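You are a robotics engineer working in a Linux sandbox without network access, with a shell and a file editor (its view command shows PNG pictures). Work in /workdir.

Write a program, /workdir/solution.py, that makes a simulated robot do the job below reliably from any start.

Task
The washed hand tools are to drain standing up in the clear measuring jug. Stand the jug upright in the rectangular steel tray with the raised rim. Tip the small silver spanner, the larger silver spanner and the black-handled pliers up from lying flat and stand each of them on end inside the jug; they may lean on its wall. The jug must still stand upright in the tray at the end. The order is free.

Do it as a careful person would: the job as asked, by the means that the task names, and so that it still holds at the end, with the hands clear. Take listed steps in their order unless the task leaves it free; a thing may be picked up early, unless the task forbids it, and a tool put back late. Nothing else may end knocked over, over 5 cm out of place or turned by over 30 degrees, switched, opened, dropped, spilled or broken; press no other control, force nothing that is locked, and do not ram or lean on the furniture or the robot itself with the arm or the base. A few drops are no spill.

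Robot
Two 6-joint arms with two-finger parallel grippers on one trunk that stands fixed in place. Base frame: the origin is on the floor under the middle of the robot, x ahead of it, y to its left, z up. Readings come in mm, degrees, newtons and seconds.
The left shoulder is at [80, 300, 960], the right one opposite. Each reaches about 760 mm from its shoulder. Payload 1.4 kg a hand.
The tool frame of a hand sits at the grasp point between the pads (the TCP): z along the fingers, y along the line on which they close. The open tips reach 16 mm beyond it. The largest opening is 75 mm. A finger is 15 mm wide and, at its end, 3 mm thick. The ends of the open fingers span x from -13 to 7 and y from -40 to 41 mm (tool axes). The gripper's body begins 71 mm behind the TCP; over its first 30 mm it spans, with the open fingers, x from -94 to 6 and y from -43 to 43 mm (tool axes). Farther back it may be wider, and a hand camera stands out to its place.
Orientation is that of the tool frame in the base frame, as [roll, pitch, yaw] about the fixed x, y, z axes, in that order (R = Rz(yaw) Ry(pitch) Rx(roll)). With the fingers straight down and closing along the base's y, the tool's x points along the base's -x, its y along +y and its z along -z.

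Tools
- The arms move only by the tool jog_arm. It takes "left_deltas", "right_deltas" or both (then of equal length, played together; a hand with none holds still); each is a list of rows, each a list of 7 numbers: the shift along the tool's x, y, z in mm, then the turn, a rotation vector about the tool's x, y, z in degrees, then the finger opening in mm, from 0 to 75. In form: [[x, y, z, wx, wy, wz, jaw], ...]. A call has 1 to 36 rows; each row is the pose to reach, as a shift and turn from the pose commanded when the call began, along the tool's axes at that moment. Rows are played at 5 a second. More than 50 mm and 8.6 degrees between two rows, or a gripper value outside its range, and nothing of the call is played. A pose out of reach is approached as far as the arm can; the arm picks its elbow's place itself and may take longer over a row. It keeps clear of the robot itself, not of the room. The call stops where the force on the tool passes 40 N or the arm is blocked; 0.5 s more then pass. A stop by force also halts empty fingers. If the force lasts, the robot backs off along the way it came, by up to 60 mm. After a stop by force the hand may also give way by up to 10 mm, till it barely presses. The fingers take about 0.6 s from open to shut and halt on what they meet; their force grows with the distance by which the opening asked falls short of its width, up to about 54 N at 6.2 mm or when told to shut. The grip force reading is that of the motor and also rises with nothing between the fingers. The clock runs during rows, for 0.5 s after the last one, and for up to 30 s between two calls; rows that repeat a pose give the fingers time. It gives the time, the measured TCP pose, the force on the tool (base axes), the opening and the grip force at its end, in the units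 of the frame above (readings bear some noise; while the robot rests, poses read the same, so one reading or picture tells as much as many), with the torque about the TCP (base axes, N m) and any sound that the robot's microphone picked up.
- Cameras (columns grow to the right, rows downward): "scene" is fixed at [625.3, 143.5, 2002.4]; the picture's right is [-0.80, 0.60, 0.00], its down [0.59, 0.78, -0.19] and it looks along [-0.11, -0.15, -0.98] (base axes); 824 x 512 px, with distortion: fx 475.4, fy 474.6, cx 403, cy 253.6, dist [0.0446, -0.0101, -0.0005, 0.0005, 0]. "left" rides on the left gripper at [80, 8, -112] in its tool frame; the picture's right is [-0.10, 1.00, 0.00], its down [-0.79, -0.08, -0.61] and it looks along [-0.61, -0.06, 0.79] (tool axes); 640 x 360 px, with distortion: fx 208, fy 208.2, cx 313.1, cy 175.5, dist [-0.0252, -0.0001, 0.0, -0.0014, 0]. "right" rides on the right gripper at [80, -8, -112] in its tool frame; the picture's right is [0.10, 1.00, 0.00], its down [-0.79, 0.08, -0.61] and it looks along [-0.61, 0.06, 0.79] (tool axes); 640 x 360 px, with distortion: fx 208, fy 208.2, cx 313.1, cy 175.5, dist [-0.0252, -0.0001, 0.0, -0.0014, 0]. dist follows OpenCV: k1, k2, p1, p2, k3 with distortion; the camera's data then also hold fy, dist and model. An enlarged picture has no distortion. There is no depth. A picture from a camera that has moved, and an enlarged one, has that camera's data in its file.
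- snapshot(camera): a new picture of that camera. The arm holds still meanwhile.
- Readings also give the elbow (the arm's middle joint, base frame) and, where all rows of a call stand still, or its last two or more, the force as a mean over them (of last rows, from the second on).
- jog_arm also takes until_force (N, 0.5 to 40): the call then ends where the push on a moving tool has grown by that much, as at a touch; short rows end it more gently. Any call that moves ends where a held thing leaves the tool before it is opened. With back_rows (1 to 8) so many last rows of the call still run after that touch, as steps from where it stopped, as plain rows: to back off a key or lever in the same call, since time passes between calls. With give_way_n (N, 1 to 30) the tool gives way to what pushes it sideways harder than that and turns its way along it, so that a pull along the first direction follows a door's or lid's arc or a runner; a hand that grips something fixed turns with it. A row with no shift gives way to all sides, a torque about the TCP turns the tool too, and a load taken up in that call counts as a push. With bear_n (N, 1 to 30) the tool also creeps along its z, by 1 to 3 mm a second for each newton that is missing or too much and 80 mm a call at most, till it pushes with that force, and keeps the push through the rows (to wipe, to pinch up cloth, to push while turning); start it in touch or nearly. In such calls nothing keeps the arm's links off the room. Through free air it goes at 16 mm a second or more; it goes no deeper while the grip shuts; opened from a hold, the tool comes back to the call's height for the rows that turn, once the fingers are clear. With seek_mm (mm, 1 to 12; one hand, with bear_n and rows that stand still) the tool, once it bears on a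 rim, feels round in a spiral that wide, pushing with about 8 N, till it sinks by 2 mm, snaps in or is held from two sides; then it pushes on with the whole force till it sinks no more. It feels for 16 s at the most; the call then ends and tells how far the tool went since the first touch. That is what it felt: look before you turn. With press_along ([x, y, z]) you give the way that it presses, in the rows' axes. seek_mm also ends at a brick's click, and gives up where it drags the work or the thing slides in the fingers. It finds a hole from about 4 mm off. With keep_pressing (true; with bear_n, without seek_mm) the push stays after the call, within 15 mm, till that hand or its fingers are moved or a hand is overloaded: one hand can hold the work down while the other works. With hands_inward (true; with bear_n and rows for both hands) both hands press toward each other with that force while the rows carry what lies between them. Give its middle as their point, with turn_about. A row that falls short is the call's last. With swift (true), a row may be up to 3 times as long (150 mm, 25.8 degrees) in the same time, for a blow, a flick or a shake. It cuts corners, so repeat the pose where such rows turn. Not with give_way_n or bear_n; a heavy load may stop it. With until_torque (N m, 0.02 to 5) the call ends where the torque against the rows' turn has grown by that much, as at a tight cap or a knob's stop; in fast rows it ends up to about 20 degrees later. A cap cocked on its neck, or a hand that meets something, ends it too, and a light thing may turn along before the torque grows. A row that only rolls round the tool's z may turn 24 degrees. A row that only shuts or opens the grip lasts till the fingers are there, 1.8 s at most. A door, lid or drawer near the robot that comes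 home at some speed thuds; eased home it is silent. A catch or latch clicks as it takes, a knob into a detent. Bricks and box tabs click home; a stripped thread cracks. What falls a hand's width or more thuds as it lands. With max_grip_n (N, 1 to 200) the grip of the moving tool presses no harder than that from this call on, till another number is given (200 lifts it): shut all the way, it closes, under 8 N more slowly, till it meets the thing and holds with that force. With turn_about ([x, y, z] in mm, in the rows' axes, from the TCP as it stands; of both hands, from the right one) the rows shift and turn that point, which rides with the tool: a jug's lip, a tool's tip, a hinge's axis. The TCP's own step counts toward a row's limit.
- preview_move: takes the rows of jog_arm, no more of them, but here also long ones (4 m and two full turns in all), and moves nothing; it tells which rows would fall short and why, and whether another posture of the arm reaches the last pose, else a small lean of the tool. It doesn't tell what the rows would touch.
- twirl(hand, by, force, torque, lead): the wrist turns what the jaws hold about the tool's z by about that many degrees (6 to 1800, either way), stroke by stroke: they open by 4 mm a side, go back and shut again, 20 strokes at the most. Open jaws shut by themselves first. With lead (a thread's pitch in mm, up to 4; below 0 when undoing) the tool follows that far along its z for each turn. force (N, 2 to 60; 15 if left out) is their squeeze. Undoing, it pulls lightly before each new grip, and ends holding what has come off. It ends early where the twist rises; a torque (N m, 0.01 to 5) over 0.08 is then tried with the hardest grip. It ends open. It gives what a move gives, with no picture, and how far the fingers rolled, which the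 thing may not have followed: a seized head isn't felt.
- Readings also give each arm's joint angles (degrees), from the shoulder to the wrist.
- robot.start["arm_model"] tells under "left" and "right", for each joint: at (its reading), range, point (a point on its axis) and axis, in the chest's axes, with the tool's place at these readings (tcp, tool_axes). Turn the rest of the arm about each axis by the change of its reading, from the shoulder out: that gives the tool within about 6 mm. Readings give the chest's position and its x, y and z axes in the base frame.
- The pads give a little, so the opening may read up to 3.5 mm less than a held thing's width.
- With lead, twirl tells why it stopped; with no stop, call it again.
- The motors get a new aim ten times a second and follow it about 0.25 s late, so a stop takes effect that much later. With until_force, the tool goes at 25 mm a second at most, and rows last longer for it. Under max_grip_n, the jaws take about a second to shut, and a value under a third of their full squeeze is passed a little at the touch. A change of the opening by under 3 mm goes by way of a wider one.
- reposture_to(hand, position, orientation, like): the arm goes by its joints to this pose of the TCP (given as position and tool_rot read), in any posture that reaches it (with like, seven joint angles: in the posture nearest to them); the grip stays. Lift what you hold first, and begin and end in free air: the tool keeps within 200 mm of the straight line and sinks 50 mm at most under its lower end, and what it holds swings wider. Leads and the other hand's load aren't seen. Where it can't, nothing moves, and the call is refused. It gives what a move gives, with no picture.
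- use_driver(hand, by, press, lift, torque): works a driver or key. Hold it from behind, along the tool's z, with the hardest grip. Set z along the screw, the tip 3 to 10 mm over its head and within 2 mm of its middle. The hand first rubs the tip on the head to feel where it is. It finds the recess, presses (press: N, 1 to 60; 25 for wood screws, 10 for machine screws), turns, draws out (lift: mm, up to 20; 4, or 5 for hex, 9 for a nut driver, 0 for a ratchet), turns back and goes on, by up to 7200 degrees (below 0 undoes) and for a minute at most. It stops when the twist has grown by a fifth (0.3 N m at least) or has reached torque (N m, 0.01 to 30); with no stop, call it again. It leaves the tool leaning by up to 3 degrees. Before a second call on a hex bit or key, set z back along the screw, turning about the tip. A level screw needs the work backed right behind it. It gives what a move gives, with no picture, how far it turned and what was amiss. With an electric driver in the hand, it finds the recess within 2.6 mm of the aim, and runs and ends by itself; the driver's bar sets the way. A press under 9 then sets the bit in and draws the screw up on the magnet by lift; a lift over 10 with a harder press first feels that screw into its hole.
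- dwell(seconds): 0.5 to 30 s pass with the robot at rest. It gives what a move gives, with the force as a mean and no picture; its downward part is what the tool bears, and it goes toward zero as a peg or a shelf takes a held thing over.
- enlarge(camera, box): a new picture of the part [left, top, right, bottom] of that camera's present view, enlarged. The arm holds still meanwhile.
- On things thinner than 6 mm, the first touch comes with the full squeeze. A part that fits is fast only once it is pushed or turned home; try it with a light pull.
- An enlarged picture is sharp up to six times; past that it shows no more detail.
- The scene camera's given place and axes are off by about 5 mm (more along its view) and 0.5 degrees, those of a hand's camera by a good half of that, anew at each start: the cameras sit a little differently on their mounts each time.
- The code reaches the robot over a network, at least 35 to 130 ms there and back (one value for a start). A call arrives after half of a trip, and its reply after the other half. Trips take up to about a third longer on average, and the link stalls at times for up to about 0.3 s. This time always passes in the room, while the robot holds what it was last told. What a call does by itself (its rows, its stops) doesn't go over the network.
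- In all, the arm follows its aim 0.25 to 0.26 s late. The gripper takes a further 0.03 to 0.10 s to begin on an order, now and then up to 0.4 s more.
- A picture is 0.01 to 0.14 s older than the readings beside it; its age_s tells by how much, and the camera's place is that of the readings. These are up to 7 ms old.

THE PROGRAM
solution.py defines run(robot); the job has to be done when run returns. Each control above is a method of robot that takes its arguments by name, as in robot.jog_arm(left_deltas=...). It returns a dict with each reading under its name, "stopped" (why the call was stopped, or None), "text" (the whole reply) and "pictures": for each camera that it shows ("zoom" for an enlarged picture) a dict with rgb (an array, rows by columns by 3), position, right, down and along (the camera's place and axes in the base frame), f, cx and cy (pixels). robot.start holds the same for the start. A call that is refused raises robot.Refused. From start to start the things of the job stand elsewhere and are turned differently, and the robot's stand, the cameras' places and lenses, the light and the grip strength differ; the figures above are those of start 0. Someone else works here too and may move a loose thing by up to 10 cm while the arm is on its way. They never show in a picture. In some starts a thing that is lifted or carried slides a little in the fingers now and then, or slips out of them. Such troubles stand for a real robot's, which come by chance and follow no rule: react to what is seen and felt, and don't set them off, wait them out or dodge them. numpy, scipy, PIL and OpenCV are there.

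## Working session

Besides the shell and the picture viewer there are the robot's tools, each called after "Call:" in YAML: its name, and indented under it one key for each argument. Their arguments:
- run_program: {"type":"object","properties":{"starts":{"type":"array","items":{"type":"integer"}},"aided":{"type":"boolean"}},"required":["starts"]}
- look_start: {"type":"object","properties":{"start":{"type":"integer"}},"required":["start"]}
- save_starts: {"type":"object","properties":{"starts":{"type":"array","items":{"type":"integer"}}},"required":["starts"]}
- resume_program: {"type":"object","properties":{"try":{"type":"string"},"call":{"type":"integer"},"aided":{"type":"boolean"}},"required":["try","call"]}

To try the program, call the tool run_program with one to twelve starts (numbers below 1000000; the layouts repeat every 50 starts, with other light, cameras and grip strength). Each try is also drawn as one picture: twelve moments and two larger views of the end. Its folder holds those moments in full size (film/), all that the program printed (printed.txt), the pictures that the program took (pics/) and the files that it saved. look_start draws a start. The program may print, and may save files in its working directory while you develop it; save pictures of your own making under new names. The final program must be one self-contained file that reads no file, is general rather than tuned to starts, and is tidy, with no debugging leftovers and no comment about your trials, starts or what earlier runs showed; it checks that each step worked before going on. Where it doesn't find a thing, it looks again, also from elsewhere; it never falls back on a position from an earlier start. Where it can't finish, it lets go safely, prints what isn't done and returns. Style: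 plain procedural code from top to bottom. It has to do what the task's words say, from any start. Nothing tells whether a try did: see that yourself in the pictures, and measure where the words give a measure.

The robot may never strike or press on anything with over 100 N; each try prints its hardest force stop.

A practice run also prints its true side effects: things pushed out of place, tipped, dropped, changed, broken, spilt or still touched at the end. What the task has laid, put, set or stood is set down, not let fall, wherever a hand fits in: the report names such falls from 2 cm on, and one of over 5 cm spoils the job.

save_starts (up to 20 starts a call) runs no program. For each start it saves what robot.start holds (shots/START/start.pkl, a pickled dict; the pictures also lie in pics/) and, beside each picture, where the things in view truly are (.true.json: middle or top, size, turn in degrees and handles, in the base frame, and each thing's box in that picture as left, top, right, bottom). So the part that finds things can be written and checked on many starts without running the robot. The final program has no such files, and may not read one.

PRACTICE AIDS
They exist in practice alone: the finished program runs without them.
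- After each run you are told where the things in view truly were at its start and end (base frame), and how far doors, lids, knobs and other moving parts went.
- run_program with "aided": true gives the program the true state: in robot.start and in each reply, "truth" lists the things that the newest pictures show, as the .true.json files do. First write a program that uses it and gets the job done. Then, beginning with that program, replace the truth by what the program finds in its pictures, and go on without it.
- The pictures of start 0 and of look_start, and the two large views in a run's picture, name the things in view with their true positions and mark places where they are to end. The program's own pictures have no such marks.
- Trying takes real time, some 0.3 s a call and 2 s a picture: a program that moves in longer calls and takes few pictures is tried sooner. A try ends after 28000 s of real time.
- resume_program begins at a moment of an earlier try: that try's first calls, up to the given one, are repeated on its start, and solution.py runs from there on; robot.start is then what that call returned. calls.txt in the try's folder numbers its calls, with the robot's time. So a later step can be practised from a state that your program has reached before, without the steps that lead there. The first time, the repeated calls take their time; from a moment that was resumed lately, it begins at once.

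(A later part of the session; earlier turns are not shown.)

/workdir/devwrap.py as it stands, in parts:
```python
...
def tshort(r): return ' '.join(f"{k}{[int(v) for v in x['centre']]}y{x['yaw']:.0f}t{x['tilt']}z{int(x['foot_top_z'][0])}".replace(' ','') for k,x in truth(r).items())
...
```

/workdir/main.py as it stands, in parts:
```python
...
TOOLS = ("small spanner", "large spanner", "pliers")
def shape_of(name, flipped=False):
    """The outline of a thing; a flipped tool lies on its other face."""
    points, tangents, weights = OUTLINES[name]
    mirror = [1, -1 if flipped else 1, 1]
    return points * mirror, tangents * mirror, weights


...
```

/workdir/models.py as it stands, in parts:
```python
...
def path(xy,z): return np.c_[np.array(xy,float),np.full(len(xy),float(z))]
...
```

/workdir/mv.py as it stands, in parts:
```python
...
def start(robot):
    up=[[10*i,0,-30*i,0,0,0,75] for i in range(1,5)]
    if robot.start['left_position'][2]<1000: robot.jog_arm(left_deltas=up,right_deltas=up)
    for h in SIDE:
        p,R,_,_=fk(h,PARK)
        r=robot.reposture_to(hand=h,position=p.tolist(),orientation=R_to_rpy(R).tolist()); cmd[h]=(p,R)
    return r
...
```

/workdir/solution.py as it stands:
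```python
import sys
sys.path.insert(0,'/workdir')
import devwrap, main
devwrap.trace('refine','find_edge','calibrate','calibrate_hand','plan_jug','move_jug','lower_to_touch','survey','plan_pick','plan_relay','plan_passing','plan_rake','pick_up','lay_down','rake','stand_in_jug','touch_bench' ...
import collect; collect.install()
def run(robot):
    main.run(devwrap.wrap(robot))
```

Call:
run_program:
  starts: [33,83,133,12,62]
  aided: true

```text
start 33: the program ran to its end; ended at 484 s after 314 calls; force stops 0; side effects: none; picture: runs/046_start33/film.png
truly, at the start (base frame, mm): measuring jug middle [606.0, -158.0, 972.0], turned -85.0 degrees; drying tray top [505.0, 107.0, 901.0], turned -60.0 degrees; spanner middle [407.0, 489.0, 903.0], turned 64.0 degrees; oil jug top [605.0, -143.0, 904.0], turned -85.0 degrees; spanner middle [505.0, 426.0, 904.0], turned -91.0 degrees; circlip pliers middle [588.0, 496.0, 905.0], turned 80.0 degrees; drying tray middle [505.0, 107.0, 909.0], turned -60.0 degrees; spanners drawer middle [560.0, -250.0, 740.0], slid to 0.0 (shut 0.0, open 400.0); steel tongs middle [516.0, -586.0, 908.0], turned -90.0 degrees; pliers handle middle [614.0, 472.0, 906.0], turned to -0.0 degrees (shut 0.0, open 14.0); bearings drawer middle [560.0, -250.0, 624.0], slid to 0.0 (shut 0.0, open 400.0); neutral switch middle [739.0, 204.0, 910.0], turned -135.0 degrees; steel parts dish middle [730.0, -430.0, 921.0], turned -90.0 degrees
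truly, at the end (base frame, mm): measuring jug middle [508.0, 95.0, 976.0], turned -86.0 degrees; drying tray top [505.0, 107.0, 901.0], turned -60.0 degrees; spanner middle [540.0, 118.0, 977.0], turned -175.0 degrees; oil jug top [507.0, 110.0, 908.0], turned -86.0 degrees; spanner middle [510.0, 71.0, 993.0], turned -96.0 degrees; circlip pliers middle [503.0, 85.0, 997.0], turned 127.0 degrees; steel tongs middle [516.0, -586.0, 908.0], turned -90.0 degrees
truly, parts that move: spanners drawer slides from 0 (shut) to 400 (open) mm: 0 at the start, 0 to 0 on the way, 0 at the end; pliers handle turns from 0 (shut) to 14 (open) degrees: -0 at the start, -0 to -0 on the way, -0 at the end; bearings drawer slides from 0 (shut) to 400 (open) mm: 0 at the start, 0 to 0 on the way, 0 at the end; bolted input shaft turns from 0 (shut) to 360 (open) degrees: 0 at the start, 0 to 0 on the way, 0 at the end; outer mounting bolt turns from 0 (shut) to 9474 (open) degrees: 0 at the start, 0 to 0 on the way, 0 at the end; bolt shank slides from 0 (shut) to 63 (open) mm: 0 at the start, 0 to 0 on the way, 0 at the end; heater dial turns from 0 (shut) to 90 (open) degrees: 0 at the start, 0 to 0 on the way, 0 at the end
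Looking again: the pliers slipped out of the fingers.
The jug stands in the tray with all three tools in it.

start 83: the program ran to its end; ended at 402 s after 253 calls; force stops 0; side effects: none; picture: runs/046_start83/film.png
truly, at the start (base frame, mm): measuring jug middle [606.0, -158.0, 972.0], turned -85.0 degrees; drying tray top [505.0, 107.0, 901.0], turned -60.0 degrees; spanner middle [407.0, 489.0, 903.0], turned 64.0 degrees; oil jug top [605.0, -143.0, 904.0], turned -85.0 degrees; spanner middle [505.0, 426.0, 904.0], turned -91.0 degrees; circlip pliers middle [588.0, 496.0, 905.0], turned 80.0 degrees; drying tray middle [505.0, 107.0, 909.0], turned -60.0 degrees; spanners drawer middle [560.0, -250.0, 740.0], slid to 0.0 (shut 0.0, open 400.0); steel tongs middle [516.0, -586.0, 908.0], turned -90.0 degrees; pliers handle middle [614.0, 472.0, 906.0], turned to -0.0 degrees (shut 0.0, open 14.0); bearings drawer middle [560.0, -250.0, 624.0], slid to 0.0 (shut 0.0, open 400.0); steel parts dish middle [730.0, -430.0, 921.0], turned -90.0 degrees; neutral switch middle [739.0, 204.0, 910.0], turned -135.0 degrees
truly, at the end (base frame, mm): measuring jug middle [512.0, 92.0, 976.0], turned -84.0 degrees; spanner middle [544.0, 115.0, 977.0], turned -165.0 degrees; oil jug top [510.0, 107.0, 908.0], turned -84.0 degrees; spanner middle [517.0, 105.0, 982.0], turned -53.0 degrees; circlip pliers middle [516.0, 110.0, 986.0], turned -156.0 degrees; steel tongs middle [516.0, -586.0, 908.0], turned -90.0 degrees
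truly, parts that move: spanners drawer slides from 0 (shut) to 400 (open) mm: 0 at the start, 0 to 0 on the way, 0 at the end; pliers handle turns from 0 (shut) to 14 (open) degrees: -0 at the start, -0 to -0 on the way, 0 at the end; bearings drawer slides from 0 (shut) to 400 (open) mm: 0 at the start, 0 to 0 on the way, 0 at the end; bolted input shaft turns from 0 (shut) to 360 (open) degrees: 0 at the start, 0 to 0 on the way, 0 at the end; bolt shank slides from 0 (shut) to 63 (open) mm: 0 at the start, 0 to 0 on the way, 0 at the end; heater dial turns from 0 (shut) to 90 (open) degrees: 0 at the start, 0 to 0 on the way, 0 at the end; inner mounting bolt turns from 0 (shut) to 14283 (open) degrees: 0 at the start, 0 to 0 on the way, 0 at the end
Looking again: the small spanner did not show under the hand.
The jug stands in the tray with all three tools in it.

start 133: the program ran to its end; ended at 542 s after 340 calls; force stops 0; side effects: none; picture: runs/046_start133/film.png
truly, at the start (base frame, mm): measuring jug middle [606.0, -158.0, 972.0], turned -85.0 degrees; drying tray top [505.0, 107.0, 901.0], turned -60.0 degrees; spanner middle [407.0, 489.0, 903.0], turned 64.0 degrees; oil jug top [605.0, -143.0, 904.0], turned -85.0 degrees; spanner middle [505.0, 426.0, 904.0], turned -91.0 degrees; circlip pliers middle [588.0, 496.0, 905.0], turned 80.0 degrees; drying tray middle [505.0, 107.0, 909.0], turned -60.0 degrees; spanners drawer middle [560.0, -250.0, 740.0], slid to 0.0 (shut 0.0, open 400.0); steel tongs middle [516.0, -586.0, 908.0], turned -90.0 degrees; pliers handle middle [614.0, 472.0, 906.0], turned to -0.0 degrees (shut 0.0, open 14.0); bearings drawer middle [560.0, -250.0, 624.0], slid to 0.0 (shut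 0.0, open 400.0); neutral switch middle [739.0, 204.0, 910.0], turned -135.0 degrees; steel parts dish middle [730.0, -430.0, 921.0], turned -90.0 degrees
truly, at the end (base frame, mm): measuring jug middle [506.0, 93.0, 976.0], turned -89.0 degrees; drying tray top [505.0, 107.0, 901.0], turned -60.0 degrees; spanner middle [538.0, 114.0, 976.0], turned 171.0 degrees; oil jug top [506.0, 108.0, 908.0], turned -89.0 degrees; spanner middle [519.0, 102.0, 985.0], turned -39.0 degrees; circlip pliers middle [510.0, 103.0, 989.0], turned -156.0 degrees; steel tongs middle [516.0, -586.0, 908.0], turned -90.0 degrees
truly, parts that move: spanners drawer slides from 0 (shut) to 400 (open) mm: 0 at the start, 0 to 0 on the way, 0 at the end; pliers handle turns from 0 (shut) to 14 (open) degrees: -0 at the start, -0 to 1.6 on the way, 1.6 at the end; bearings drawer slides from 0 (shut) to 400 (open) mm: 0 at the start, 0 to 0 on the way, 0 at the end; bolted input shaft turns from 0 (shut) to 360 (open) degrees: 0 at the start, 0 to 0 on the way, 0 at the end; bolt shank slides from 0 (shut) to 63 (open) mm: 0 at the start, 0 to 0 on the way, 0 at the end; inner mounting bolt turns from 0 (shut) to 14283 (open) degrees: 0 at the start, 0 to 0 on the way, 0 at the end; heater dial turns from 0 (shut) to 90 (open) degrees: 0 at the start, 0 to 0 on the way, 0 at the end; gauge lifter slides from 0 (shut) to 20 (open) mm: -0 at the start, -0 to -0 on the way, -0 at the end
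Looking again: the small spanner did not show under the hand.
Looking again: the jug is no longer where it was seen.
The jug stands in the tray with all three tools in it.

start 12: the program ran to its end; ended at 736 s after 484 calls; force stops 0; side effects: none; picture: runs/046_start12/film.png
truly, at the start (base frame, mm): measuring jug middle [520.0, -276.0, 972.0], turned -21.0 degrees; drying tray top [560.0, 101.0, 901.0], turned -101.0 degrees; spanner middle [421.0, 448.0, 903.0], turned 142.0 degrees; oil jug top [506.0, -271.0, 904.0], turned -21.0 degrees; spanner middle [602.0, 322.0, 904.0], turned 23.0 degrees; circlip pliers middle [616.0, 485.0, 905.0], turned -90.0 degrees; steel tongs middle [516.0, -586.0, 908.0], turned -90.0 degrees; drying tray middle [560.0, 101.0, 909.0], turned -101.0 degrees; spanners drawer middle [560.0, -250.0, 740.0], slid to 0.0 (shut 0.0, open 400.0); pliers handle middle [586.0, 503.0, 906.0], turned to -0.0 degrees (shut 0.0, open 14.0); bearings drawer middle [560.0, -250.0, 624.0], slid to 0.0 (shut 0.0, open 400.0); steel parts dish middle [730.0, -430.0, 921.0], turned -90.0 degrees; neutral switch middle [739.0, 204.0, 910.0], turned -135.0 degrees
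truly, at the end (base frame, mm): measuring jug middle [575.0, 99.0, 976.0], turned -14.0 degrees; spanner middle [546.0, 94.0, 961.0], turned 145.0 degrees; spanner middle [597.0, 81.0, 994.0], turned -159.0 degrees; circlip pliers middle [564.0, 93.0, 987.0], turned 179.0 degrees; steel tongs middle [516.0, -586.0, 908.0], turned -90.0 degrees
truly, parts that move: spanners drawer slides from 0 (shut) to 400 (open) mm: 0 at the start, 0 to 0 on the way, 0 at the end; pliers handle turns from 0 (shut) to 14 (open) degrees: -0 at the start, -0 to 10.5 on the way, 0 at the end; bearings drawer slides from 0 (shut) to 400 (open) mm: 0 at the start, 0 to 0 on the way, 0 at the end; bolted input shaft turns from 0 (shut) to 360 (open) degrees: 0 at the start, 0 to 0 on the way, 0 at the end; heater dial turns from 0 (shut) to 90 (open) degrees: 0 at the start, 0 to 0 on the way, 0 at the end; bolt shank slides from 0 (shut) to 63 (open) mm: 0 at the start, 0 to 0 on the way, 0 at the end; inner mounting bolt turns from 0 (shut) to 14283 (open) degrees: 0 at the start, 0 to 0 on the way, 0 at the end; gauge lifter slides from 0 (shut) to 20 (open) mm: -0 at the start, -0 to -0 on the way, -0 at the end
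Looking again: the jug slipped out of the fingers.
Looking again: the small spanner slipped out of the fingers.
Looking again: the jug is no longer where it was seen.
Looking again: the pliers slipped out of the fingers.
Looking again: the jug is no longer where it was seen.
Looking again: the pliers slipped out of the fingers.
The jug stands in the tray with all three tools in it.

start 62: the program ran to its end; ended at 566 s after 386 calls; force stops 0; side effects: none; picture: runs/046_start62/film.png
truly, at the start (base frame, mm): measuring jug middle [520.0, -276.0, 972.0], turned -21.0 degrees; drying tray top [560.0, 101.0, 901.0], turned -101.0 degrees; spanner middle [421.0, 448.0, 903.0], turned 142.0 degrees; spanner middle [602.0, 322.0, 904.0], turned 23.0 degrees; circlip pliers middle [616.0, 485.0, 905.0], turned -90.0 degrees; steel tongs middle [516.0, -586.0, 908.0], turned -90.0 degrees; spanners drawer middle [560.0, -250.0, 740.0], slid to 0.0 (shut 0.0, open 400.0); drying tray middle [560.0, 101.0, 909.0], turned -101.0 degrees; pliers handle middle [586.0, 503.0, 906.0], turned to -0.0 degrees (shut 0.0, open 14.0); bearings drawer middle [560.0, -250.0, 624.0], slid to 0.0 (shut 0.0, open 400.0); steel parts dish middle [730.0, -430.0, 921.0], turned -90.0 degrees; neutral switch middle [739.0, 204.0, 910.0], turned -135.0 degrees
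truly, at the end (base frame, mm): measuring jug middle [582.0, 95.0, 976.0], turned -13.0 degrees; drying tray top [560.0, 101.0, 901.0], turned -101.0 degrees; spanner middle [607.0, 95.0, 978.0], turned 18.0 degrees; oil jug top [568.0, 99.0, 908.0], turned -13.0 degrees; spanner middle [575.0, 79.0, 988.0], turned 124.0 degrees; circlip pliers middle [598.0, 83.0, 997.0], turned 155.0 degrees; steel tongs middle [516.0, -586.0, 908.0], turned -90.0 degrees
truly, parts that move: spanners drawer slides from 0 (shut) to 400 (open) mm: 0 at the start, 0 to 0 on the way, 0 at the end; pliers handle turns from 0 (shut) to 14 (open) degrees: -0 at the start, -0 to 1.9 on the way, -0 at the end; bearings drawer slides from 0 (shut) to 400 (open) mm: 0 at the start, 0 to 0 on the way, 0 at the end; bolted input shaft turns from 0 (shut) to 360 (open) degrees: 0 at the start, 0 to 0 on the way, 0 at the end; inner mounting bolt turns from 0 (shut) to 14283 (open) degrees: 0 at the start, 0 to 0 on the way, 0 at the end; heater dial turns from 0 (shut) to 90 (open) degrees: 0 at the start, 0 to 0 on the way, 0 at the end; bolt shank slides from 0 (shut) to 63 (open) mm: 0 at the start, 0 to 0 on the way, 0 at the end; gauge lifter slides from 0 (shut) to 20 (open) mm: -0 at the start, -0 to -0 on the way, -0 at the end
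Looking again: the pliers slipped out of the fingers.
The jug stands in the tray with all three tools in it.
```

```bash
cd /workdir; python t_tilts.py 046; python hi.py 046_start12 | cut -c1-150; python hi.py 046_start133 | tail -22| cut -c1-150; grep -c "out of reach" runs/046*/log.txt; grep -h thud runs/046*/log.txt | cut -c1-200
```

```text
046_12 l:s a30b0 x48 s-1.6 z1025 j0,0 [48 - -] | l:l a30b0 x-62 s8.03 z1064 j-19,10 [51 81 -] | l:p a0b10 x-62 s-1.1 z1054 j-1,0 [46 77 58]
046_133 l:s a30b0 x-52 s-1.8 z1029 j0,0 [77 - -] | l:l a18b0 x53 s-4.8 z1038 j0,0 [77 62 -] | l:p a16b0 x-65 s-3.7 z1059 j0,0 [77 60 59]
046_33 l:s a30b0 x-52 s9.01 z1040 j0,0 [76 - -] | l:l a18b0 x53 s1.37 z1050 j1,-1 [76 76 -] | l:p a8b-10 x-63 s2.21 z1064 j0,0 [76 75 73]
046_62 l:s a30b0 x48 s-4.3 z1022 j0,0 [79 - -] | l:l a24b0 x-60 s-1.9 z1053 j0,-1 [80 66 -] | l:p a8b10 x-64 s-0.7 z1054 j0,0 [80 64 87]
046_83 l:s a30b0 x-52 s2.63 z1034 j0,0 [76 - -] | l:l a18b0 x53 s-2.8 z1040 j0,1 [76 64 -] | l:p a24b0 x-67 s-2.2 z1062 j0,0 [76 56 60]
== 046_start12
29 CAL right [0.3 0.6 0.4 5.4 2.2 -0.3] [12.3 6.6 -2.6] (0.48,0.70)
47 CAL [-0. -1.2 -0.5 -1.5 2.4 -1. ] [-13.5 -10.5 -1. ] (0.40,0.49)
49 still_there(right jug) -> True 
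56 move_jug -> the jug slipped out of the fingers 
69 plan_pick(small -4.50) -> grip(a30 b0 [48. -0. 16.4]) 
75 WATCH [510.7 -165.8 1077.3]
77 hover(small {place:[419.9 447.7 141.5] ([382.4 477.6 916.4],.)) -> (0.71,([384.6 472.8 916.4],.)) 
87 stopped in row 11 (left hand): the held thing left the tool; the commanded pose is now the
87 pick_up -> the small slipped out of the fingers 
87 put_in_jug -> the small slipped out of the fingers 
98 plan_pick(small -4.50) -> grip(a30 b0 [48. -0. 16.4]) 
104 WATCH [510.5 -164.8 1079.1]
106 hover(small {place:[418.6 445.5 141.3] ([381.2 475.6 916.4],.)) -> (0.71,([383.2 470.4 916.4],.)) 
120 still_there(jug) -> True 
121 SIDE small fit 0.48 turn [3. -0.1 1.8] foot moved 0 tilt plan 98 est 98 true 98 [8.4 -4.3 4.2]
139 lower_into_jug -> -1.61 
155 change_in_jug -> 754.86 
155 put_in_jug -> None 
160 plan_relay(large) -> (grip(a-38 b0 [-8.6 -0. 16.6]),[560. 350. 300.]) 
162 hover(large {place:[598.8 320.1 22.5] ([590.9 316.8 916.6],.)) -> (0.69,([590.9 316.8 916.6],.)) 
187 lay_down -> None 
193 plan_pick(large -4.50) -> grip(a30 b0 [-62. 0. 16.4]) 
198 WATCH [379.6 -111.1 1141.4]
200 hover(large {place:[563.9 352.7 300.1] ([532.9 406.3 916.4],.)) -> (0.80,([535.3 402.5 916.4],.)) 
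214 still_there(jug) -> False 
228 lay_down -> None 
228 stand_in_jug -> the jug is no longer where it was seen 
237 put_in_jug -> the jug is no longer where it was seen 
242 plan_pick(large -4.50) -> grip(a30 b0 [-62. 0. 16.4]) 
247 WATCH [381.8 -112.2 1142.1]
249 hover(large {place:[567.2 354. 299.6] ([536.5 407.9 916.4],.)) -> (0.84,([538.7 404. 916.4],.)) 
263 still_there(jug) -> True 
264 SIDE large fit 0.34 turn [-1.7 3. -0.9] foot moved 8 tilt plan 99 est 96 true 97 [9.5 -1.7 4.3]
281 lower_into_jug -> 8.03 
294 change_in_jug -> 3906.02 
294 put_in_jug -> None 
300 still_there(jug) -> True 
306 still_there(tray) -> True 
315 move_jug -> None 
320 plan_relay(pliers) -> (grip(a10 b-20 [-37.3 -21.8 18.4]),[560. 460. 300.]) 
323 hover(pliers {place:[596.1 481.7 269.6] ([574.6 519.1 918.4],.)) -> (0.54,([566.2 519.4 918.4],.)) 
336 stopped in row 13 (left hand): the held thing left the tool; the commanded pose is now the
336 lay_down -> the pliers slipped out of the fingers 
347 plan_pick(pliers -4.50) -> grip(a8 b10 [-64.1 -19.8 17.7]) 
353 WATCH [459. -153.2 1141.3]
355 hover(pliers {place:[567.3 448.8 302.5] ([516.2 492.3 917.7],.)) -> (0.61,([514.2 484.7 917.7],.)) 
371 still_there(jug) -> False 
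384 lay_down -> None 
384 stand_in_jug -> the jug is no longer where it was seen 
393 put_in_jug -> the jug is no longer where it was seen 
397 plan_pick(pliers -4.50) -> grip(a0 b10 [-62.1 -19.9 17.1]) 
403 WATCH [531.5 -171.7 1079.7]
405 hover(pliers {place:[570.5 452. 304.7] ([518.8 491.7 917.1],.)) -> (0.56,([515.1 484.5 917.1],.)) 
418 stopped in row 11 (left hand): the held thing left the tool; the commanded pose is now the
418 pick_up -> the pliers slipped out of the fingers 
418 put_in_jug -> the pliers slipped out of the fingers 
427 plan_pick(pliers -4.50) -> grip(a0 b10 [-62.1 -19.9 17.1]) 
433 WATCH [527.5 -170.8 1079.7]
435 hover(pliers {place:[562.4 450.8 304.7] ([510.7 490.5 917.1],.)) -> (0.55,([509.2 485.5 917.1],.)) 
451 still_there(jug) -> True 
452 SIDE pliers fit 0.58 turn [5.6 1.6 -0. ] foot moved 7 tilt plan 74 est 72 true 75 [14.3 -4.7 3.3]
470 lower_into_jug -> -1.12 
481 change_in_jug -> 4005.14 
481 put_in_jug -> None 
jug[575,99,976]y-14t0z904 small[546,94,961]y145t134z908 large[597,81,994]y-159t77z907 pliers[564,93,987]y179t58z906
189 hover(large {place:[501.8 420.8 267.5] ([499.5 366.2 916.7],.)) -> (0.61,([502.2 367.1 916.7],.)) 
202 still_there(jug) -> False 
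215 lay_down -> None 
215 stand_in_jug -> the jug is no longer where it was seen 
225 put_in_jug -> the jug is no longer where it was seen 
230 plan_pick(large -4.50) -> grip(a18 b0 [53.3 -0. 16.8]) 
235 WATCH [330.6 -108.3 1140.4]
238 hover(large {place:[501.9 419.2 266.3] ([498.4 366. 916.8],.)) -> (0.66,([501. 365.6 916.8],.)) 
251 still_there(jug) -> True 
252 SIDE large fit 0.17 turn [-0.7 0.3 -0.2] foot moved 1 tilt plan 85 est 85 true 85 [5.2 8. 1.5]
271 lower_into_jug -> -4.88 
280 change_in_jug -> 3485.64 
280 put_in_jug -> None 
284 plan_pick(pliers -4.50) -> grip(a16 b0 [-65.8 38.5 16.8]) 
290 WATCH [417.5 -194.1 1101.1]
293 hover(pliers {place:[603.2 487.6 78.7] ([552.5 430.6 916.8],.)) -> (0.60,([552.5 431.8 916.8],.)) 
307 still_there(jug) -> True 
308 SIDE pliers fit 0.45 turn [0.2 -0.9 0.1] foot moved 2 tilt plan 96 est 97 true 98 [2.2 4.4 3.6]
327 lower_into_jug -> -3.77 
337 change_in_jug -> 5593.57 
337 put_in_jug -> None 
jug[506,93,976]y-89t0z904 small[538,114,976]y171t77z906 large[519,102,985]y-39t60z908 pliers[510,103,989]y-156t59z905
runs/046_start12/log.txt:0
runs/046_start133/log.txt:0
runs/046_start33/log.txt:0
runs/046_start62/log.txt:0
runs/046_start83/log.txt:0
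```

```bash
cd /workdir; awk '/  #49 /,/  #69 /' runs/046_start12/log.txt | cut -c1-200; echo ...; awk '/  #120 /,/  #156 /' runs/046_start12/log.txt | cut -c1-200; python t_replay.py 046
```

```text
  #49 enlarge scene jug[520,-276,972]y-21t0z900 small[421,448,903]y142t1z898 large[602,322,904]y23t1z898 pliers[616,485,905]y-90t0z898
refine(pic jug [ 498.6 -270.8 338.3]) -> (0.60,[ 498.6 -270.8 338.3]) [0.1s]
still_there(right jug) -> True [0.1s]
  #50 t86.5 r n10 err [ 1.3 -2.5 -1.5] [ 0.1 0.8 -0.7] at [ 509.8 -328.8 1037.1] F[2.9, -1.1, 1.4] w50.1/50 g0.1 
  #51 t87.7 r n1 err [ 1.8 -1.4 -0.4] [ 0.  0.2 -0.5] at [ 510.3 -328.7 1038. ] F[3.9, -1.1, 2.2] w3.7/0 g55.4 
  #52 t90.1 r n9 err [ -4.2 -0.6 -10.8] [ 0.1 2. -0.3] at [ 504. -327.1 1068.9] F[-4.7, 0.9, -4.6] w3.9/0 g55.8 
  #53 t90.9 r n1 err [ -4.5 -0.5 -11.5] [ 0.  1.9 -0.3] at [ 503.5 -327.7 1076.4] F[-4.9, 1.8, -5.1] w3.9/0 g55.3 
  #54 t96.7 r n26 err [ -3.2 -3.2 -11.8] [-2.1 1.8 0.4] at [ 548.2  48.9 1077.1] F[-8.0, -8.8, -6.6] w1.9/0 g55.8 
carry_jug(right ([ 30.2 -48.3 138.6],.) [541.8 108.5 338.3]) -> the jug slipped out of the fingers [0.0s]
  #55 t97.7 r n1 err [-0.5 -0.8 -9.7] [-1.4 1.1 0.3] at [ 550.9  51.3 1079.1] F[3.1, 2.3, 1.7] w30.3/30 g0.2 
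  #56 t100.2 r n10 err [ 2.8 1.6 -8.3] [-0.5 1.  0.2] at [ 554.7  53.4 1144.2] F[7.1, 6.3, 5.5] w30.3/30 g0.1 
move_jug(right ([ 30.2 -48.3 138.6],.) [541.8 108.5 338.3]) -> the jug slipped out of the fingers [0.2s]
  #57 t107.5 r n33 err [ 0.8 -1.7 0.3] [-0.1 0.2 0. ] at [ 151.1 -525.5 1073. ] F[1.5, -1.9, 0.3] w30.3/30 g0.1 
  #58 reposture_to 
  #59 enlarge scene jug[560,102,976]y-21t0z904 small[421,448,903]y142t1z898 large[602,322,904]y23t1z898 pliers[616,485,905]y-90t0z898
refine(pic tray [554.7 101.2 78.9] False) -> (0.87,[554.7 101.2 78.9]) [0.0s]
  #60 enlarge scene jug[560,102,976]y-21t0z904 small[421,448,903]y142t1z898 large[602,322,904]y23t1z898 pliers[616,485,905]y-90t0z898
refine(pic jug [ 498.6 -270.8 338.3] False) -> (0.01,[ 496.3 -268.3 337.2]) [0.0s]
refine(pic jug [ 498.6 -270.8 338.3] False (5,5,4) 300) -> (0.01,[ 495.1 -263.7 338. ]) [0.1s]
refine(pic jug [ 498.6 -270.8 338.3] False (16,16,12) 2500) -> (0.07,[ 546.9 -296.8 340.6]) [0.4s]
  #61 enlarge scene jug[560,102,976]y-21t0z904 small[421,448,903]y142t1z898 large[602,322,904]y23t1z898 pliers[616,485,905]y-90t0z898
refine(pic large spanner [598.8 320.1 22.5] False) -> (0.88,[598.8 320.1 22.5]) [0.0s]
  #62 enlarge scene jug[560,102,976]y-21t0z904 small[421,448,903]y142t1z898 large[602,322,904]y23t1z898 pliers[616,485,905]y-90t0z898
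refine(pic small spanner [419.9 447.7 141.5] False) -> (0.87,[419.9 447.7 141.5]) [0.0s]
  #63 enlarge scene jug[560,102,976]y-21t0z904 small[421,448,903]y142t1z898 large[602,322,904]y23t1z898 pliers[616,485,905]y-90t0z898
refine(pic pliers [596.1 481.7 269.6] False) -> (0.71,[596.1 481.7 269.6]) [0.0s]
  #64 enlarge scene jug[560,102,976]y-21t0z904 small[421,448,903]y142t1z898 large[602,322,904]y23t1z898 pliers[616,485,905]y-90t0z898
  #65 enlarge scene jug[560,102,976]y-21t0z904 small[421,448,903]y142t1z898 large[602,322,904]y23t1z898 pliers[616,485,905]y-90t0z898
  #66 enlarge scene jug[560,102,976]y-21t0z904 small[421,448,903]y142t1z898 large[602,322,904]y23t1z898 pliers[616,485,905]y-90t0z898
  #67 enlarge scene jug[560,102,976]y-21t0z904 small[421,448,903]y142t1z898 large[602,322,904]y23t1z898 pliers[616,485,905]y-90t0z898
  #68 enlarge scene jug[560,102,976]y-21t0z904 small[421,448,903]y142t1z898 large[602,322,904]y23t1z898 pliers[616,485,905]y-90t0z898
refine(pic jug [546. 106. 336.] False) -> (0.50,[544.1 106. 338. ]) [0.0s]
  #69 enlarge scene jug[560,102,976]y-21t0z904 small[421,448,903]y142t1z898 large[602,322,904]y23t1z898 pliers[616,485,905]y-90t0z898
...
  #120 enlarge scene jug[560,102,976]y-21t0z904 small[538,101,1179]y-171t98z1108 large[602,322,904]y23t1z898 pliers[616,485,905]y-90t0z898 tray[560,101,909]y-101t0z900
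refine(pic jug [544. 106.1 338. ]) -> (0.53,[543.2 105.4 338.6]) [0.1s]
still_there(left jug) -> True [0.1s]
  #121 snapshot right jug[560,102,976]y-21t0z904 small[538,101,1179]y-171t98z1108 large[602,322,904]y23t1z898 pliers[616,485,905]y-90t0z898 tray[560,101,909]y-101t0z900
SIDE small fit 0.48 turn [ 3.  -0.1  1.8] foot moved 0 tilt plan 98 est 98 true 98 [ 8.4 -4.3  4.2]
  #122 t197.4 l n7 err [ 1.6 -2. -7.7] [0.9 1. 0. ] at [ 516.8  99.7 1195.6] F[3.7, -3.8, 4.4] w13.5/0 g55.5 
  #123 t199.3 l n6 err [-1.8 0.2 -0.3] [ 0.5 0.2 -0.3] at [ 520.9 103.1 1189.2] F[5.1, -4.1, 4.8] w13.5/0 g56.3 
  #124 t201.1 l n6 err [-2.1 0.7 0.9] [ 0.1 0. -0.3] at [ 527.9 104.8 1177.1] F[-1.4, 0.0, -0.5] w13.4/0 g55.6 
  #125 t203.1 l n7 err [ 1.2 -1.4 -8.8] [ 0.8 1.3 -0.2] at [ 532.9 103. 1151.6] F[5.0, -3.7, 3.9] w13.4/0 g56.2 
  #126 t204.8 l n6 err [-2.3 0.8 0.5] [ 0.3 0.3 -0.2] at [ 536.4 106.2 1147. ] F[4.0, -3.3, 3.8] w13.4/0 g56.0 
  #127 t206.8 l n7 err [-1.7 0.  2. ] [ 0.3 -0.2 -0.2] at [ 544.7 106.4 1133.7] F[1.3, -2.0, 1.8] w13.4/0 g56.1 
  #128 t208.6 l n6 err [ 0.1 -1. -9.1] [ 1.  1. -0.1] at [ 548.1 105.4 1107.9] F[5.3, -3.7, 3.2] w13.4/0 g56.2 
  #129 t210.6 l n7 err [-2.5 0.2 0.7] [ 0.4 -0. -0.2] at [ 552.7 108. 1103.1] F[-4.0, 1.3, -2.9] w13.4/0 g55.6 
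  #130 t212.6 l n7 err [-2.1 0.1 1.8] [ 0.1 -0.1 -0.1] at [ 560.5 108.9 1089.5] F[-6.6, 3.3, -4.1] w13.4/0 g55.7 
  #131 t214.3 l n6 err [ -0.5  0.3 -10. ] [ 0.5 1.1 -0.1] at [ 564.  109. 1062.1] F[10.3, -6.1, 5.1] w13.4/0 g56.1 
  #132 t216.1 l n6 err [-0.3 -0.7 -9.5] [ 0.5 1.2 -0.1] at [ 565.8 108.2 1047.6] F[4.8, -1.6, 2.1] w13.4/0 g55.7 
  #133 t217.9 l n6 err [ 0.2 -1. -7.2] [ 0.4 0.9 -0. ] at [ 567.4 108.5 1034.6] F[4.6, -3.4, 2.0] w13.4/0 g56.5 
  #134 t218.7 l n1 err [ -0.2 -0.2 -10.1] [0.5 1.2 0.1] at [ 568.  109.7 1026.6] F[0.6, -1.7, -2.1] w13.4/0 g56.1 
  #135 t219.5 l n1 err [ 0.6 -0.5 -6.8] [0.2 0.8 0.1] at [ 568.7 109.4 1026.3] F[6.8, -2.6, 1.4] w13.4/0 g56.1 
  #136 t220.2 l n1 err [ 1.2 -0.3 -3. ] [0. 0.3 0.2] at [ 569.3 110.2 1026.2] F[5.6, -3.2, 3.9] w13.4/0 g56.0 
  #137 t221.1 l n1 err [ 1.6 -0.8 0.8] [-0.3 -0.4 0.1] at [ 569.4 109.1 1025.8] F[6.6, -4.2, 4.0] w13.4/0 g56.1 
  #138 t221.8 l n1 err [ 1.9 -1.2 4.3] [-0.5 -0.7 0.1] at [ 569.6 109. 1025.1] F[4.6, -2.4, 2.9] w13.4/0 g56.2 
  #139 t222.6 l n1 err [ 3.7 -1.7 8.1] [-0.9 -1.6 0.1] at [ 571.  108.3 1025.6] F[8.2, -4.4, 6.2] w13.4/0 g55.8 
lower_to_touch(left 997.19 7) -> True [0.0s]
lower_into_jug(left ..) -> -1.61 [0.1s]
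  #140 t223.6 l n1 err [ 1.6 -1.1 6.6] [-0.5 -1.  0.1] at [ 569.3 109.4 1023.7] F[-2.0, 0.2, -0.1] w27.6/27 g0.0 
  #141 t224.4 l n1 err [-1.2 -0. -0.1] [-0.2 -0.4 0.1] at [ 566.8 110.6 1028.9] F[-7.5, 4.1, -5.2] w27.6/27 g0.1 
  #142 t226.8 l n9 err [ 3. -0.1 -5.3] [ 0.1 0.3 -0.3] at [ 549.8 107.5 1041.5] F[6.1, -3.5, 2.9] w27.6/27 g0.0 
  #143 t229.6 l n11 err [ 1. -0.3 -7.9] [ 0.3 0.9 -0.1] at [ 548.3 107.3 1118.2] F[-1.3, 1.1, -1.5] w27.6/27 g0.1 
stand_in_jug(left small spanner grip(a30 b0 [48.  -0.  16.4]) {arm:right,empty:pic,heading:8.16}) -> None [0.9s]
  #144 t235.4 l n26 err [1.5 1.9 0.7] [ 0.2 0.1 -0.1] at [ 132.4 546.7 1089.4] F[0.4, 3.1, 2.4] w27.6/27 g0.0 
  #145 reposture_to 
  #146 t242.4 r n28 err [ 3.1 -1.1 0.8] [ 0. -0.1 0.8] at [ 236. -516.8 1139.5] F[1.3, -1.9, 3.6] w74.5/75 g0.2 
  #147 t245.4 r n12 err [-0.5 0.2 1.8] [-0.4 0.1 -0.1] at [ 149.8 -523.7 1074.2] F[0.1, 2.4, -3.4] w74.5/75 g0.0 
  #148 reposture_to 
  #149 enlarge scene jug[560,102,976]y-21t0z904 small[539,109,959]y153t132z905 large[602,322,904]y23t1z898 pliers[616,485,905]y-90t0z898
  #150 enlarge scene jug[560,102,976]y-21t0z904 small[539,109,959]y153t132z905 large[602,322,904]y23t1z898 pliers[616,485,905]y-90t0z898
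refine(pic small spanner [558. -22. 171.] True) -> (0.50,[557.2 -20.6 170.8]) [0.0s]
  #151 enlarge scene jug[560,102,976]y-21t0z904 small[539,109,959]y153t132z905 large[602,322,904]y23t1z898 pliers[616,485,905]y-90t0z898
refine(pic small spanner [558. -22. 168.] False) -> (0.48,[557.4 -20.5 170.6]) [0.0s]
  #152 enlarge scene jug[560,102,976]y-21t0z904 small[539,109,959]y153t132z905 large[602,322,904]y23t1z898 pliers[616,485,905]y-90t0z898
refine(pic small spanner [542. -18. 168.] False) -> (0.46,[542.8 -18.4 167.8]) [0.1s]
  #153 enlarge scene jug[560,102,976]y-21t0z904 small[539,109,959]y153t132z905 large[602,322,904]y23t1z898 pliers[616,485,905]y-90t0z898
refine(pic small spanner [520. -14. 348.] False) -> (0.44,[519.2 -13.9 348.2]) [0.1s]
  #154 enlarge scene jug[560,102,976]y-21t0z904 small[539,109,959]y153t132z905 large[602,322,904]y23t1z898 pliers[616,485,905]y-90t0z898
refine(pic small spanner [542. -18. 171.] True) -> (0.46,[541.7 -18.5 169.7]) [0.0s]
  #155 enlarge scene jug[560,102,976]y-21t0z904 small[539,109,959]y153t132z905 large[602,322,904]y23t1z898 pliers[616,485,905]y-90t0z898
refine(pic small spanner [656. 126. 258.] True) -> (0.43,[655.4 125.7 258.9]) [0.0s]
best_find(small spanner (pic) {4.0:.}) -> None [1.3s]
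change_in_jug(pic pic [544. 106.1 338. ]) -> 754.86 [0.0s]
put_in_jug(left small spanner grip(a30 b0 [48.  -0.  16.4])) -> None [2.9s]
  #156 enlarge scene jug[560,102,976]y-21t0z904 small[539,109,959]y153t132z905 large[602,322,904]y23t1z898 pliers[616,485,905]y-90t0z898
046_12 s as45 ah18 L-14>10>16 | l as0 ah-16 L-8>16>28 way19 end19 rest15 hand19 | p as15 ah-4 L12>12>16 way12 end12 rest8 hand10
046_133 s as45 ah18 L-11>10>16 | l as-15 ah-16 L4>22>26 way15 end15 rest15 hand18 | p as45 ah-4 L-7>8>18 way17 end17 rest13 hand31
046_33 s as45 ah18 L-14>10>16 | l as-60 ah18 L-16>8>16 way12 end12 rest13 hand22 | p as-30 ah-4 L8>8>16 way10 end10 rest10 hand55
046_62 s as30 ah18 L-11>10>16 | l as-15 ah-16 L-5>16>28 way18 end18 rest15 hand20 | p as0 ah-4 L7>10>16 way13 end13 rest10 hand20
046_83 s as45 ah18 L-11>10>16 | l as-60 ah18 L-16>8>16 way12 end12 rest12 hand22 | p as30 ah-4 L-7>8>18 way16 end16 rest6 hand35
```

```bash
cd /workdir; sed -n 76,135p src/p1.py; python - <<'E'
from main import *
for n in TOOLS[:2]:
    p=shape_of(n,False)[0]
    print(n,[(x,round(np.ptp(p[np.abs(p[:,0]-x)<2.5][:,1]),1)) for x in range(-85,86,5) if (np.abs(p[:,0]-x)<2.5).any()])
E
```

```text
# ---------------------------------------------------------------- shapes of the things

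JUG_HEIGHT, JUG_RIM, JUG_BASE = 145.0, 59.0, 49.7
JUG_FLOOR = 4.0
TRAY_HALF, TRAY_HEIGHT, TRAY_FLOOR = np.array([119.0, 89.0]), 18.0, 4.0


def arc(x, y, radius, z, start=0, end=360):
    a = np.radians(np.linspace(start, end, max(6, int(abs(end - start) / 6))))
    return np.c_[x + radius * np.cos(a), y + radius * np.sin(a), np.full(len(a), z)]


def polyline(points, z):
    return np.c_[np.array(points, float), np.full(len(points), z)]


def outline(curves, step=2.0):
    """Evenly spaced points, their tangents and their weights along (curve, weight) pairs."""
    points, tangents, weights = [], [], []
    for curve, weight in curves:
        run = np.r_[0, np.cumsum(np.linalg.norm(np.diff(curve, axis=0), axis=1))]
        count = max(1, round(run[-1] / step))
        at = (np.arange(count) + 0.5) * run[-1] / count
        behind, ahead = (np.stack([np.interp(at + d, run, c) for c in curve.T], 1) for d in (-0.3, 0.3))
        points.append((behind + ahead) / 2)
        tangents.append(unit(ahead - behind))
        weights.append(np.full(count, float(weight)))
    return np.vstack(points), np.vstack(tangents), np.concatenate(weights)


def spanner_outline(ring, ring_out, ring_in, head, head_out, gap, half_widths, z):
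    xs = [ring + 0.85 * ring_out, ring + ring_out + 8, head - head_out - 20, head - head_out - 8,
          head - 0.78 * head_out]
    mouth = np.degrees(np.arcsin(gap / head_out))
    curves = [(arc(ring, 0, ring_out, z + 1, 38, 322), 1), (arc(ring, 0, ring_in, z + 3), 1),
              (arc(head, 0, head_out, z, 15 + mouth, 140), 1), (arc(head, 0, head_out, z, 15 - mouth, -140), 1)]
    for s in (1, -1):
        jaw = polyline([[-1, s * gap], [0.85 * head_out, s * gap]], z + 1) @ rot_z(15).T + [head, 0, 0]
        curves += [(polyline(np.c_[xs, s * np.array(half_widths)], z), 0.5), (jaw, 1)]
    return outline(curves)


HANDLE_A = np.array([[-88, 38.7], [-70, 38.7], [-60, 38.1], [-50, 36.1], [-40, 32.8], [-20, 24.3],
                     [0, 15.2], [13.5, 8.9]])
HANDLE_B = np.array([[-92.5, -12.3], [-80, -15.1], [-70, -17.1], [-60, -18.1], [-50, -18.2], [-40, -17.7],
                     [-20, -15.2], [0, -11.6], [13, -9.2]])


def pliers_outline():
    curves = [(arc(38.2, 0, 8.4, 9), 1)]
    for middle in (HANDLE_A, HANDLE_B):
        across = 5 * unit(np.gradient(middle, axis=0)) @ [[0, 1], [-1, 0]]
        one, other = middle + across, middle - across
        curves += [(polyline(one, 6), 0.7), (polyline(other, 6), 0.7),
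                   (polyline([one[0], other[0]], 6), 2), (polyline([one[-1], other[-1]], 7), 1)]
    for edge in ([[14.4, 10.4], [30, 5]], [[12, 4.7], [22, 0.5]], [[12, -5.2], [30, 3.5]],
                 [[15, -10.9], [31, -5]], [[44, 7], [49.5, 8.4], [80, 4.7]], [[44, -7.4], [49.5, -7.9], [78, -4.5]],
                 [[80, 3.1], [87, 3.2]], [[78.5, -3], [86, -3.2]], [[55, 0], [78, 0]]):
        curves.append((polyline(edge, 7), 1))
small spanner [(-70, np.float64(12.5)), (-65, np.float64(16.0)), (-60, np.float64(16.4)), (-55, np.float64(11.6)), (-50, np.float64(9.9)), (-45, np.float64(9.0)), (-40, np.float64(9.2)), (-35, np.float64(9.3)), (-30, np.float64(9.4)), (-25, np.float64(9.6)), (-20, np.float64(9.7)), (-15, np.float64(9.8)), (-10, np.float64(9.9)), (-5, np.float64(10.0)), (0, np.float64(10.1)), (5, np.float64(10.3)), (10, np.float64(10.4)), (15, np.float64(10.5)), (20, np.float64(10.6)), (25, np.float64(10.7)), (30, np.float64(11.1)), (35, np.float64(12.0)), (40, np.float64(12.5)), (45, np.float64(13.8)), (50, np.float64(14.6)), (55, np.float64(20.8)), (60, np.float64(22.9)), (65, np.float64(22.3)), (70, np.float64(16.6))]
large spanner [(-85, np.float64(17.1)), (-80, np.float64(20.7)), (-75, np.float64(21.5)), (-70, np.float64(19.4)), (-65, np.float64(13.6)), (-60, np.float64(13.0)), (-55, np.float64(12.3)), (-50, np.float64(12.4)), (-45, np.float64(12.5)), (-40, np.float64(12.6)), (-35, np.float64(12.7)), (-30, np.float64(12.9)), (-25, np.float64(13.0)), (-20, np.float64(13.1)), (-15, np.float64(13.2)), (-10, np.float64(13.3)), (-5, np.float64(13.4)), (0, np.float64(13.5)), (5, np.float64(13.6)), (10, np.float64(13.8)), (15, np.float64(13.9)), (20, np.float64(14.0)), (25, np.float64(14.1)), (30, np.float64(14.2)), (35, np.float64(14.3)), (40, np.float64(14.8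)), (45, np.float64(15.6)), (50, np.float64(16.7)), (55, np.float64(17.7)), (60, np.float64(19.2)), (65, np.float64(25.7)), (70, np.float64(28.8)), (75, np.float64(30.0)), (80, np.float64(29.0)), (85, np.float64(23.8))]
```

```bash
cd /workdir; cat > exp_release.py <<'E'
import sys
sys.path.insert(0,'/workdir')
import numpy as np, devwrap
from scipy.spatial.transform import Rotation
OPEN=float(open('/workdir/exp_open.txt').read())
def run(robot):
    R=Rotation.from_euler('xyz',robot.start['left_tool_rot'],degrees=True).as_matrix(); up=R.T@[0,0,1.]
    def look(tag): print(tag,devwrap.tshort(robot.enlarge(camera='scene',box=[250,150,550,400])).split(' large')[0])
    def go(d,n): 
        t=np.array([.1,.3,.6]+[1]*(n-6)+[.6,.3,.1]) if n>6 else np.ones(n); t=np.cumsum(t)/t.sum()
        robot.jog_arm(left_deltas=[[*map(float,d*k),0,0,0,OPEN] for k in t])
    look('held'); go(up*0,1); look('open'); go(up*11.6,1); look('up'); go(np.array([0,0,-28.]),9); look('back'); go(up*80,11); look('out')
E
echo 27.4 > exp_open.txt; cp exp_release.py solution.py
```

```text
(no output)
```

Call:
resume_program:
  try: "046_start12"
  call: 139
  aided: true

```text
start 12: the program ran to its end; ended at 230 s after 9 calls; force stops 0; side effects: none; picture: runs/047_start12/film.png
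truly, at the start (base frame, mm): measuring jug middle [520.0, -276.0, 972.0], turned -21.0 degrees; drying tray top [560.0, 101.0, 901.0], turned -101.0 degrees; spanner middle [421.0, 448.0, 903.0], turned 142.0 degrees; oil jug top [506.0, -271.0, 904.0], turned -21.0 degrees; spanner middle [602.0, 322.0, 904.0], turned 23.0 degrees; circlip pliers middle [616.0, 485.0, 905.0], turned -90.0 degrees; steel tongs middle [516.0, -586.0, 908.0], turned -90.0 degrees; drying tray middle [560.0, 101.0, 909.0], turned -101.0 degrees; spanners drawer middle [560.0, -250.0, 740.0], slid to 0.0 (shut 0.0, open 400.0); pliers handle middle [586.0, 503.0, 906.0], turned to -0.0 degrees (shut 0.0, open 14.0); bearings drawer middle [560.0, -250.0, 624.0], slid to 0.0 (shut 0.0, open 400.0); steel parts dish middle [730.0, -430.0, 921.0], turned -90.0 degrees; neutral switch middle [739.0, 204.0, 910.0], turned -135.0 degrees
truly, at the end (base frame, mm): measuring jug middle [560.0, 102.0, 976.0], turned -21.0 degrees; drying tray top [560.0, 101.0, 901.0], turned -101.0 degrees; spanner middle [539.0, 107.0, 959.0], turned 157.0 degrees; oil jug top [546.0, 107.0, 908.0], turned -21.0 degrees; spanner middle [602.0, 322.0, 904.0], turned 23.0 degrees; circlip pliers middle [616.0, 485.0, 905.0], turned -90.0 degrees; drying tray middle [560.0, 101.0, 909.0], turned -101.0 degrees; bolted input shaft middle [785.0, -84.0, 1112.0], turned to 0.0 degrees (shut 0.0, open 360.0); cap nut middle [743.0, 148.0, 904.0], turned -90.0 degrees; washer middle [740.0, 162.0, 901.0], turned -90.0 degrees; breather middle [742.0, 183.0, 907.0], turned 37.0 degrees; neutral switch middle [739.0, 204.0, 910.0], turned -135.0 degrees; nut middle [756.0, 159.0, 903.0], turned -80.0 degrees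; shift arm middle [780.0, 171.0, 908.0], turned -109.0 degrees; pump drive gear middle [761.0, 254.0, 907.0], turned -96.0 degrees; pump ring gear middle [766.0, 254.0, 907.0], turned -95.0 degrees
truly, parts that move: spanners drawer slides from 0 (shut) to 400 (open) mm: 0 at the start, 0 to 0 on the way, 0 at the end; pliers handle turns from 0 (shut) to 14 (open) degrees: -0 at the start, -0 to -0 on the way, -0 at the end; bearings drawer slides from 0 (shut) to 400 (open) mm: 0 at the start, 0 to 0 on the way, 0 at the end; bolted input shaft turns from 0 (shut) to 360 (open) degrees: 0 at the start, 0 to 0 on the way, 0 at the end; heater dial turns from 0 (shut) to 90 (open) degrees: 0 at the start, 0 to 0 on the way, 0 at the end; bolt shank slides from 0 (shut) to 63 (open) mm: 0 at the start, 0 to 0 on the way, 0 at the end; inner mounting bolt turns from 0 (shut) to 14283 (open) degrees: 0 at the start, 0 to 0 on the way, 0 at the end
held jug[560,102,976]y-21t0z904 small[583,106,978]y28t81z907
open jug[560,102,976]y-21t0z904 small[583,115,977]y55t80z906
up jug[560,102,976]y-21t0z904 small[581,118,976]y66t81z905
back jug[560,102,976]y-21t0z904 small[539,107,959]y157t135z906
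out jug[560,102,976]y-21t0z904 small[539,107,959]y157t135z906
```

```bash
cd /workdir; echo 35 > exp_open.txt
```

```text
(no output)
```

Call:
resume_program:
  try: "046_start12"
  call: 139
  aided: true

```text
start 12: the program ran to its end; ended at 230 s after 9 calls; force stops 0; side effects: none; picture: runs/048_start12/film.png
truly, at the start (base frame, mm): measuring jug middle [520.0, -276.0, 972.0], turned -21.0 degrees; drying tray top [560.0, 101.0, 901.0], turned -101.0 degrees; spanner middle [421.0, 448.0, 903.0], turned 142.0 degrees; oil jug top [506.0, -271.0, 904.0], turned -21.0 degrees; spanner middle [602.0, 322.0, 904.0], turned 23.0 degrees; circlip pliers middle [616.0, 485.0, 905.0], turned -90.0 degrees; steel tongs middle [516.0, -586.0, 908.0], turned -90.0 degrees; drying tray middle [560.0, 101.0, 909.0], turned -101.0 degrees; spanners drawer middle [560.0, -250.0, 740.0], slid to 0.0 (shut 0.0, open 400.0); pliers handle middle [586.0, 503.0, 906.0], turned to -0.0 degrees (shut 0.0, open 14.0); bearings drawer middle [560.0, -250.0, 624.0], slid to 0.0 (shut 0.0, open 400.0); steel parts dish middle [730.0, -430.0, 921.0], turned -90.0 degrees; neutral switch middle [739.0, 204.0, 910.0], turned -135.0 degrees
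truly, at the end (base frame, mm): measuring jug middle [560.0, 102.0, 976.0], turned -21.0 degrees; drying tray top [560.0, 101.0, 901.0], turned -101.0 degrees; spanner middle [539.0, 108.0, 959.0], turned 151.0 degrees; oil jug top [546.0, 107.0, 908.0], turned -21.0 degrees; spanner middle [602.0, 322.0, 904.0], turned 23.0 degrees; circlip pliers middle [616.0, 485.0, 905.0], turned -90.0 degrees; drying tray middle [560.0, 101.0, 909.0], turned -101.0 degrees; bolted input shaft middle [785.0, -84.0, 1112.0], turned to 0.0 degrees (shut 0.0, open 360.0); cap nut middle [743.0, 148.0, 904.0], turned -90.0 degrees; washer middle [740.0, 162.0, 901.0], turned -90.0 degrees; breather middle [742.0, 183.0, 907.0], turned 37.0 degrees; neutral switch middle [739.0, 204.0, 910.0], turned -135.0 degrees; nut middle [756.0, 159.0, 903.0], turned -80.0 degrees; shift arm middle [780.0, 171.0, 908.0], turned -109.0 degrees; pump drive gear middle [761.0, 254.0, 907.0], turned -96.0 degrees; pump ring gear middle [766.0, 254.0, 907.0], turned -95.0 degrees
truly, parts that move: spanners drawer slides from 0 (shut) to 400 (open) mm: 0 at the start, 0 to 0 on the way, 0 at the end; pliers handle turns from 0 (shut) to 14 (open) degrees: -0 at the start, -0 to -0 on the way, -0 at the end; bearings drawer slides from 0 (shut) to 400 (open) mm: 0 at the start, 0 to 0 on the way, 0 at the end; bolted input shaft turns from 0 (shut) to 360 (open) degrees: 0 at the start, 0 to 0 on the way, 0 at the end
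held jug[560,102,976]y-21t0z904 small[583,106,978]y28t81z907
open jug[560,102,976]y-21t0z904 small[583,115,977]y56t80z906
up jug[560,102,976]y-21t0z904 small[581,119,976]y67t80z906
back jug[560,102,976]y-21t0z904 small[539,108,959]y151t133z905
out jug[560,102,976]y-21t0z904 small[539,108,959]y151t133z905
```

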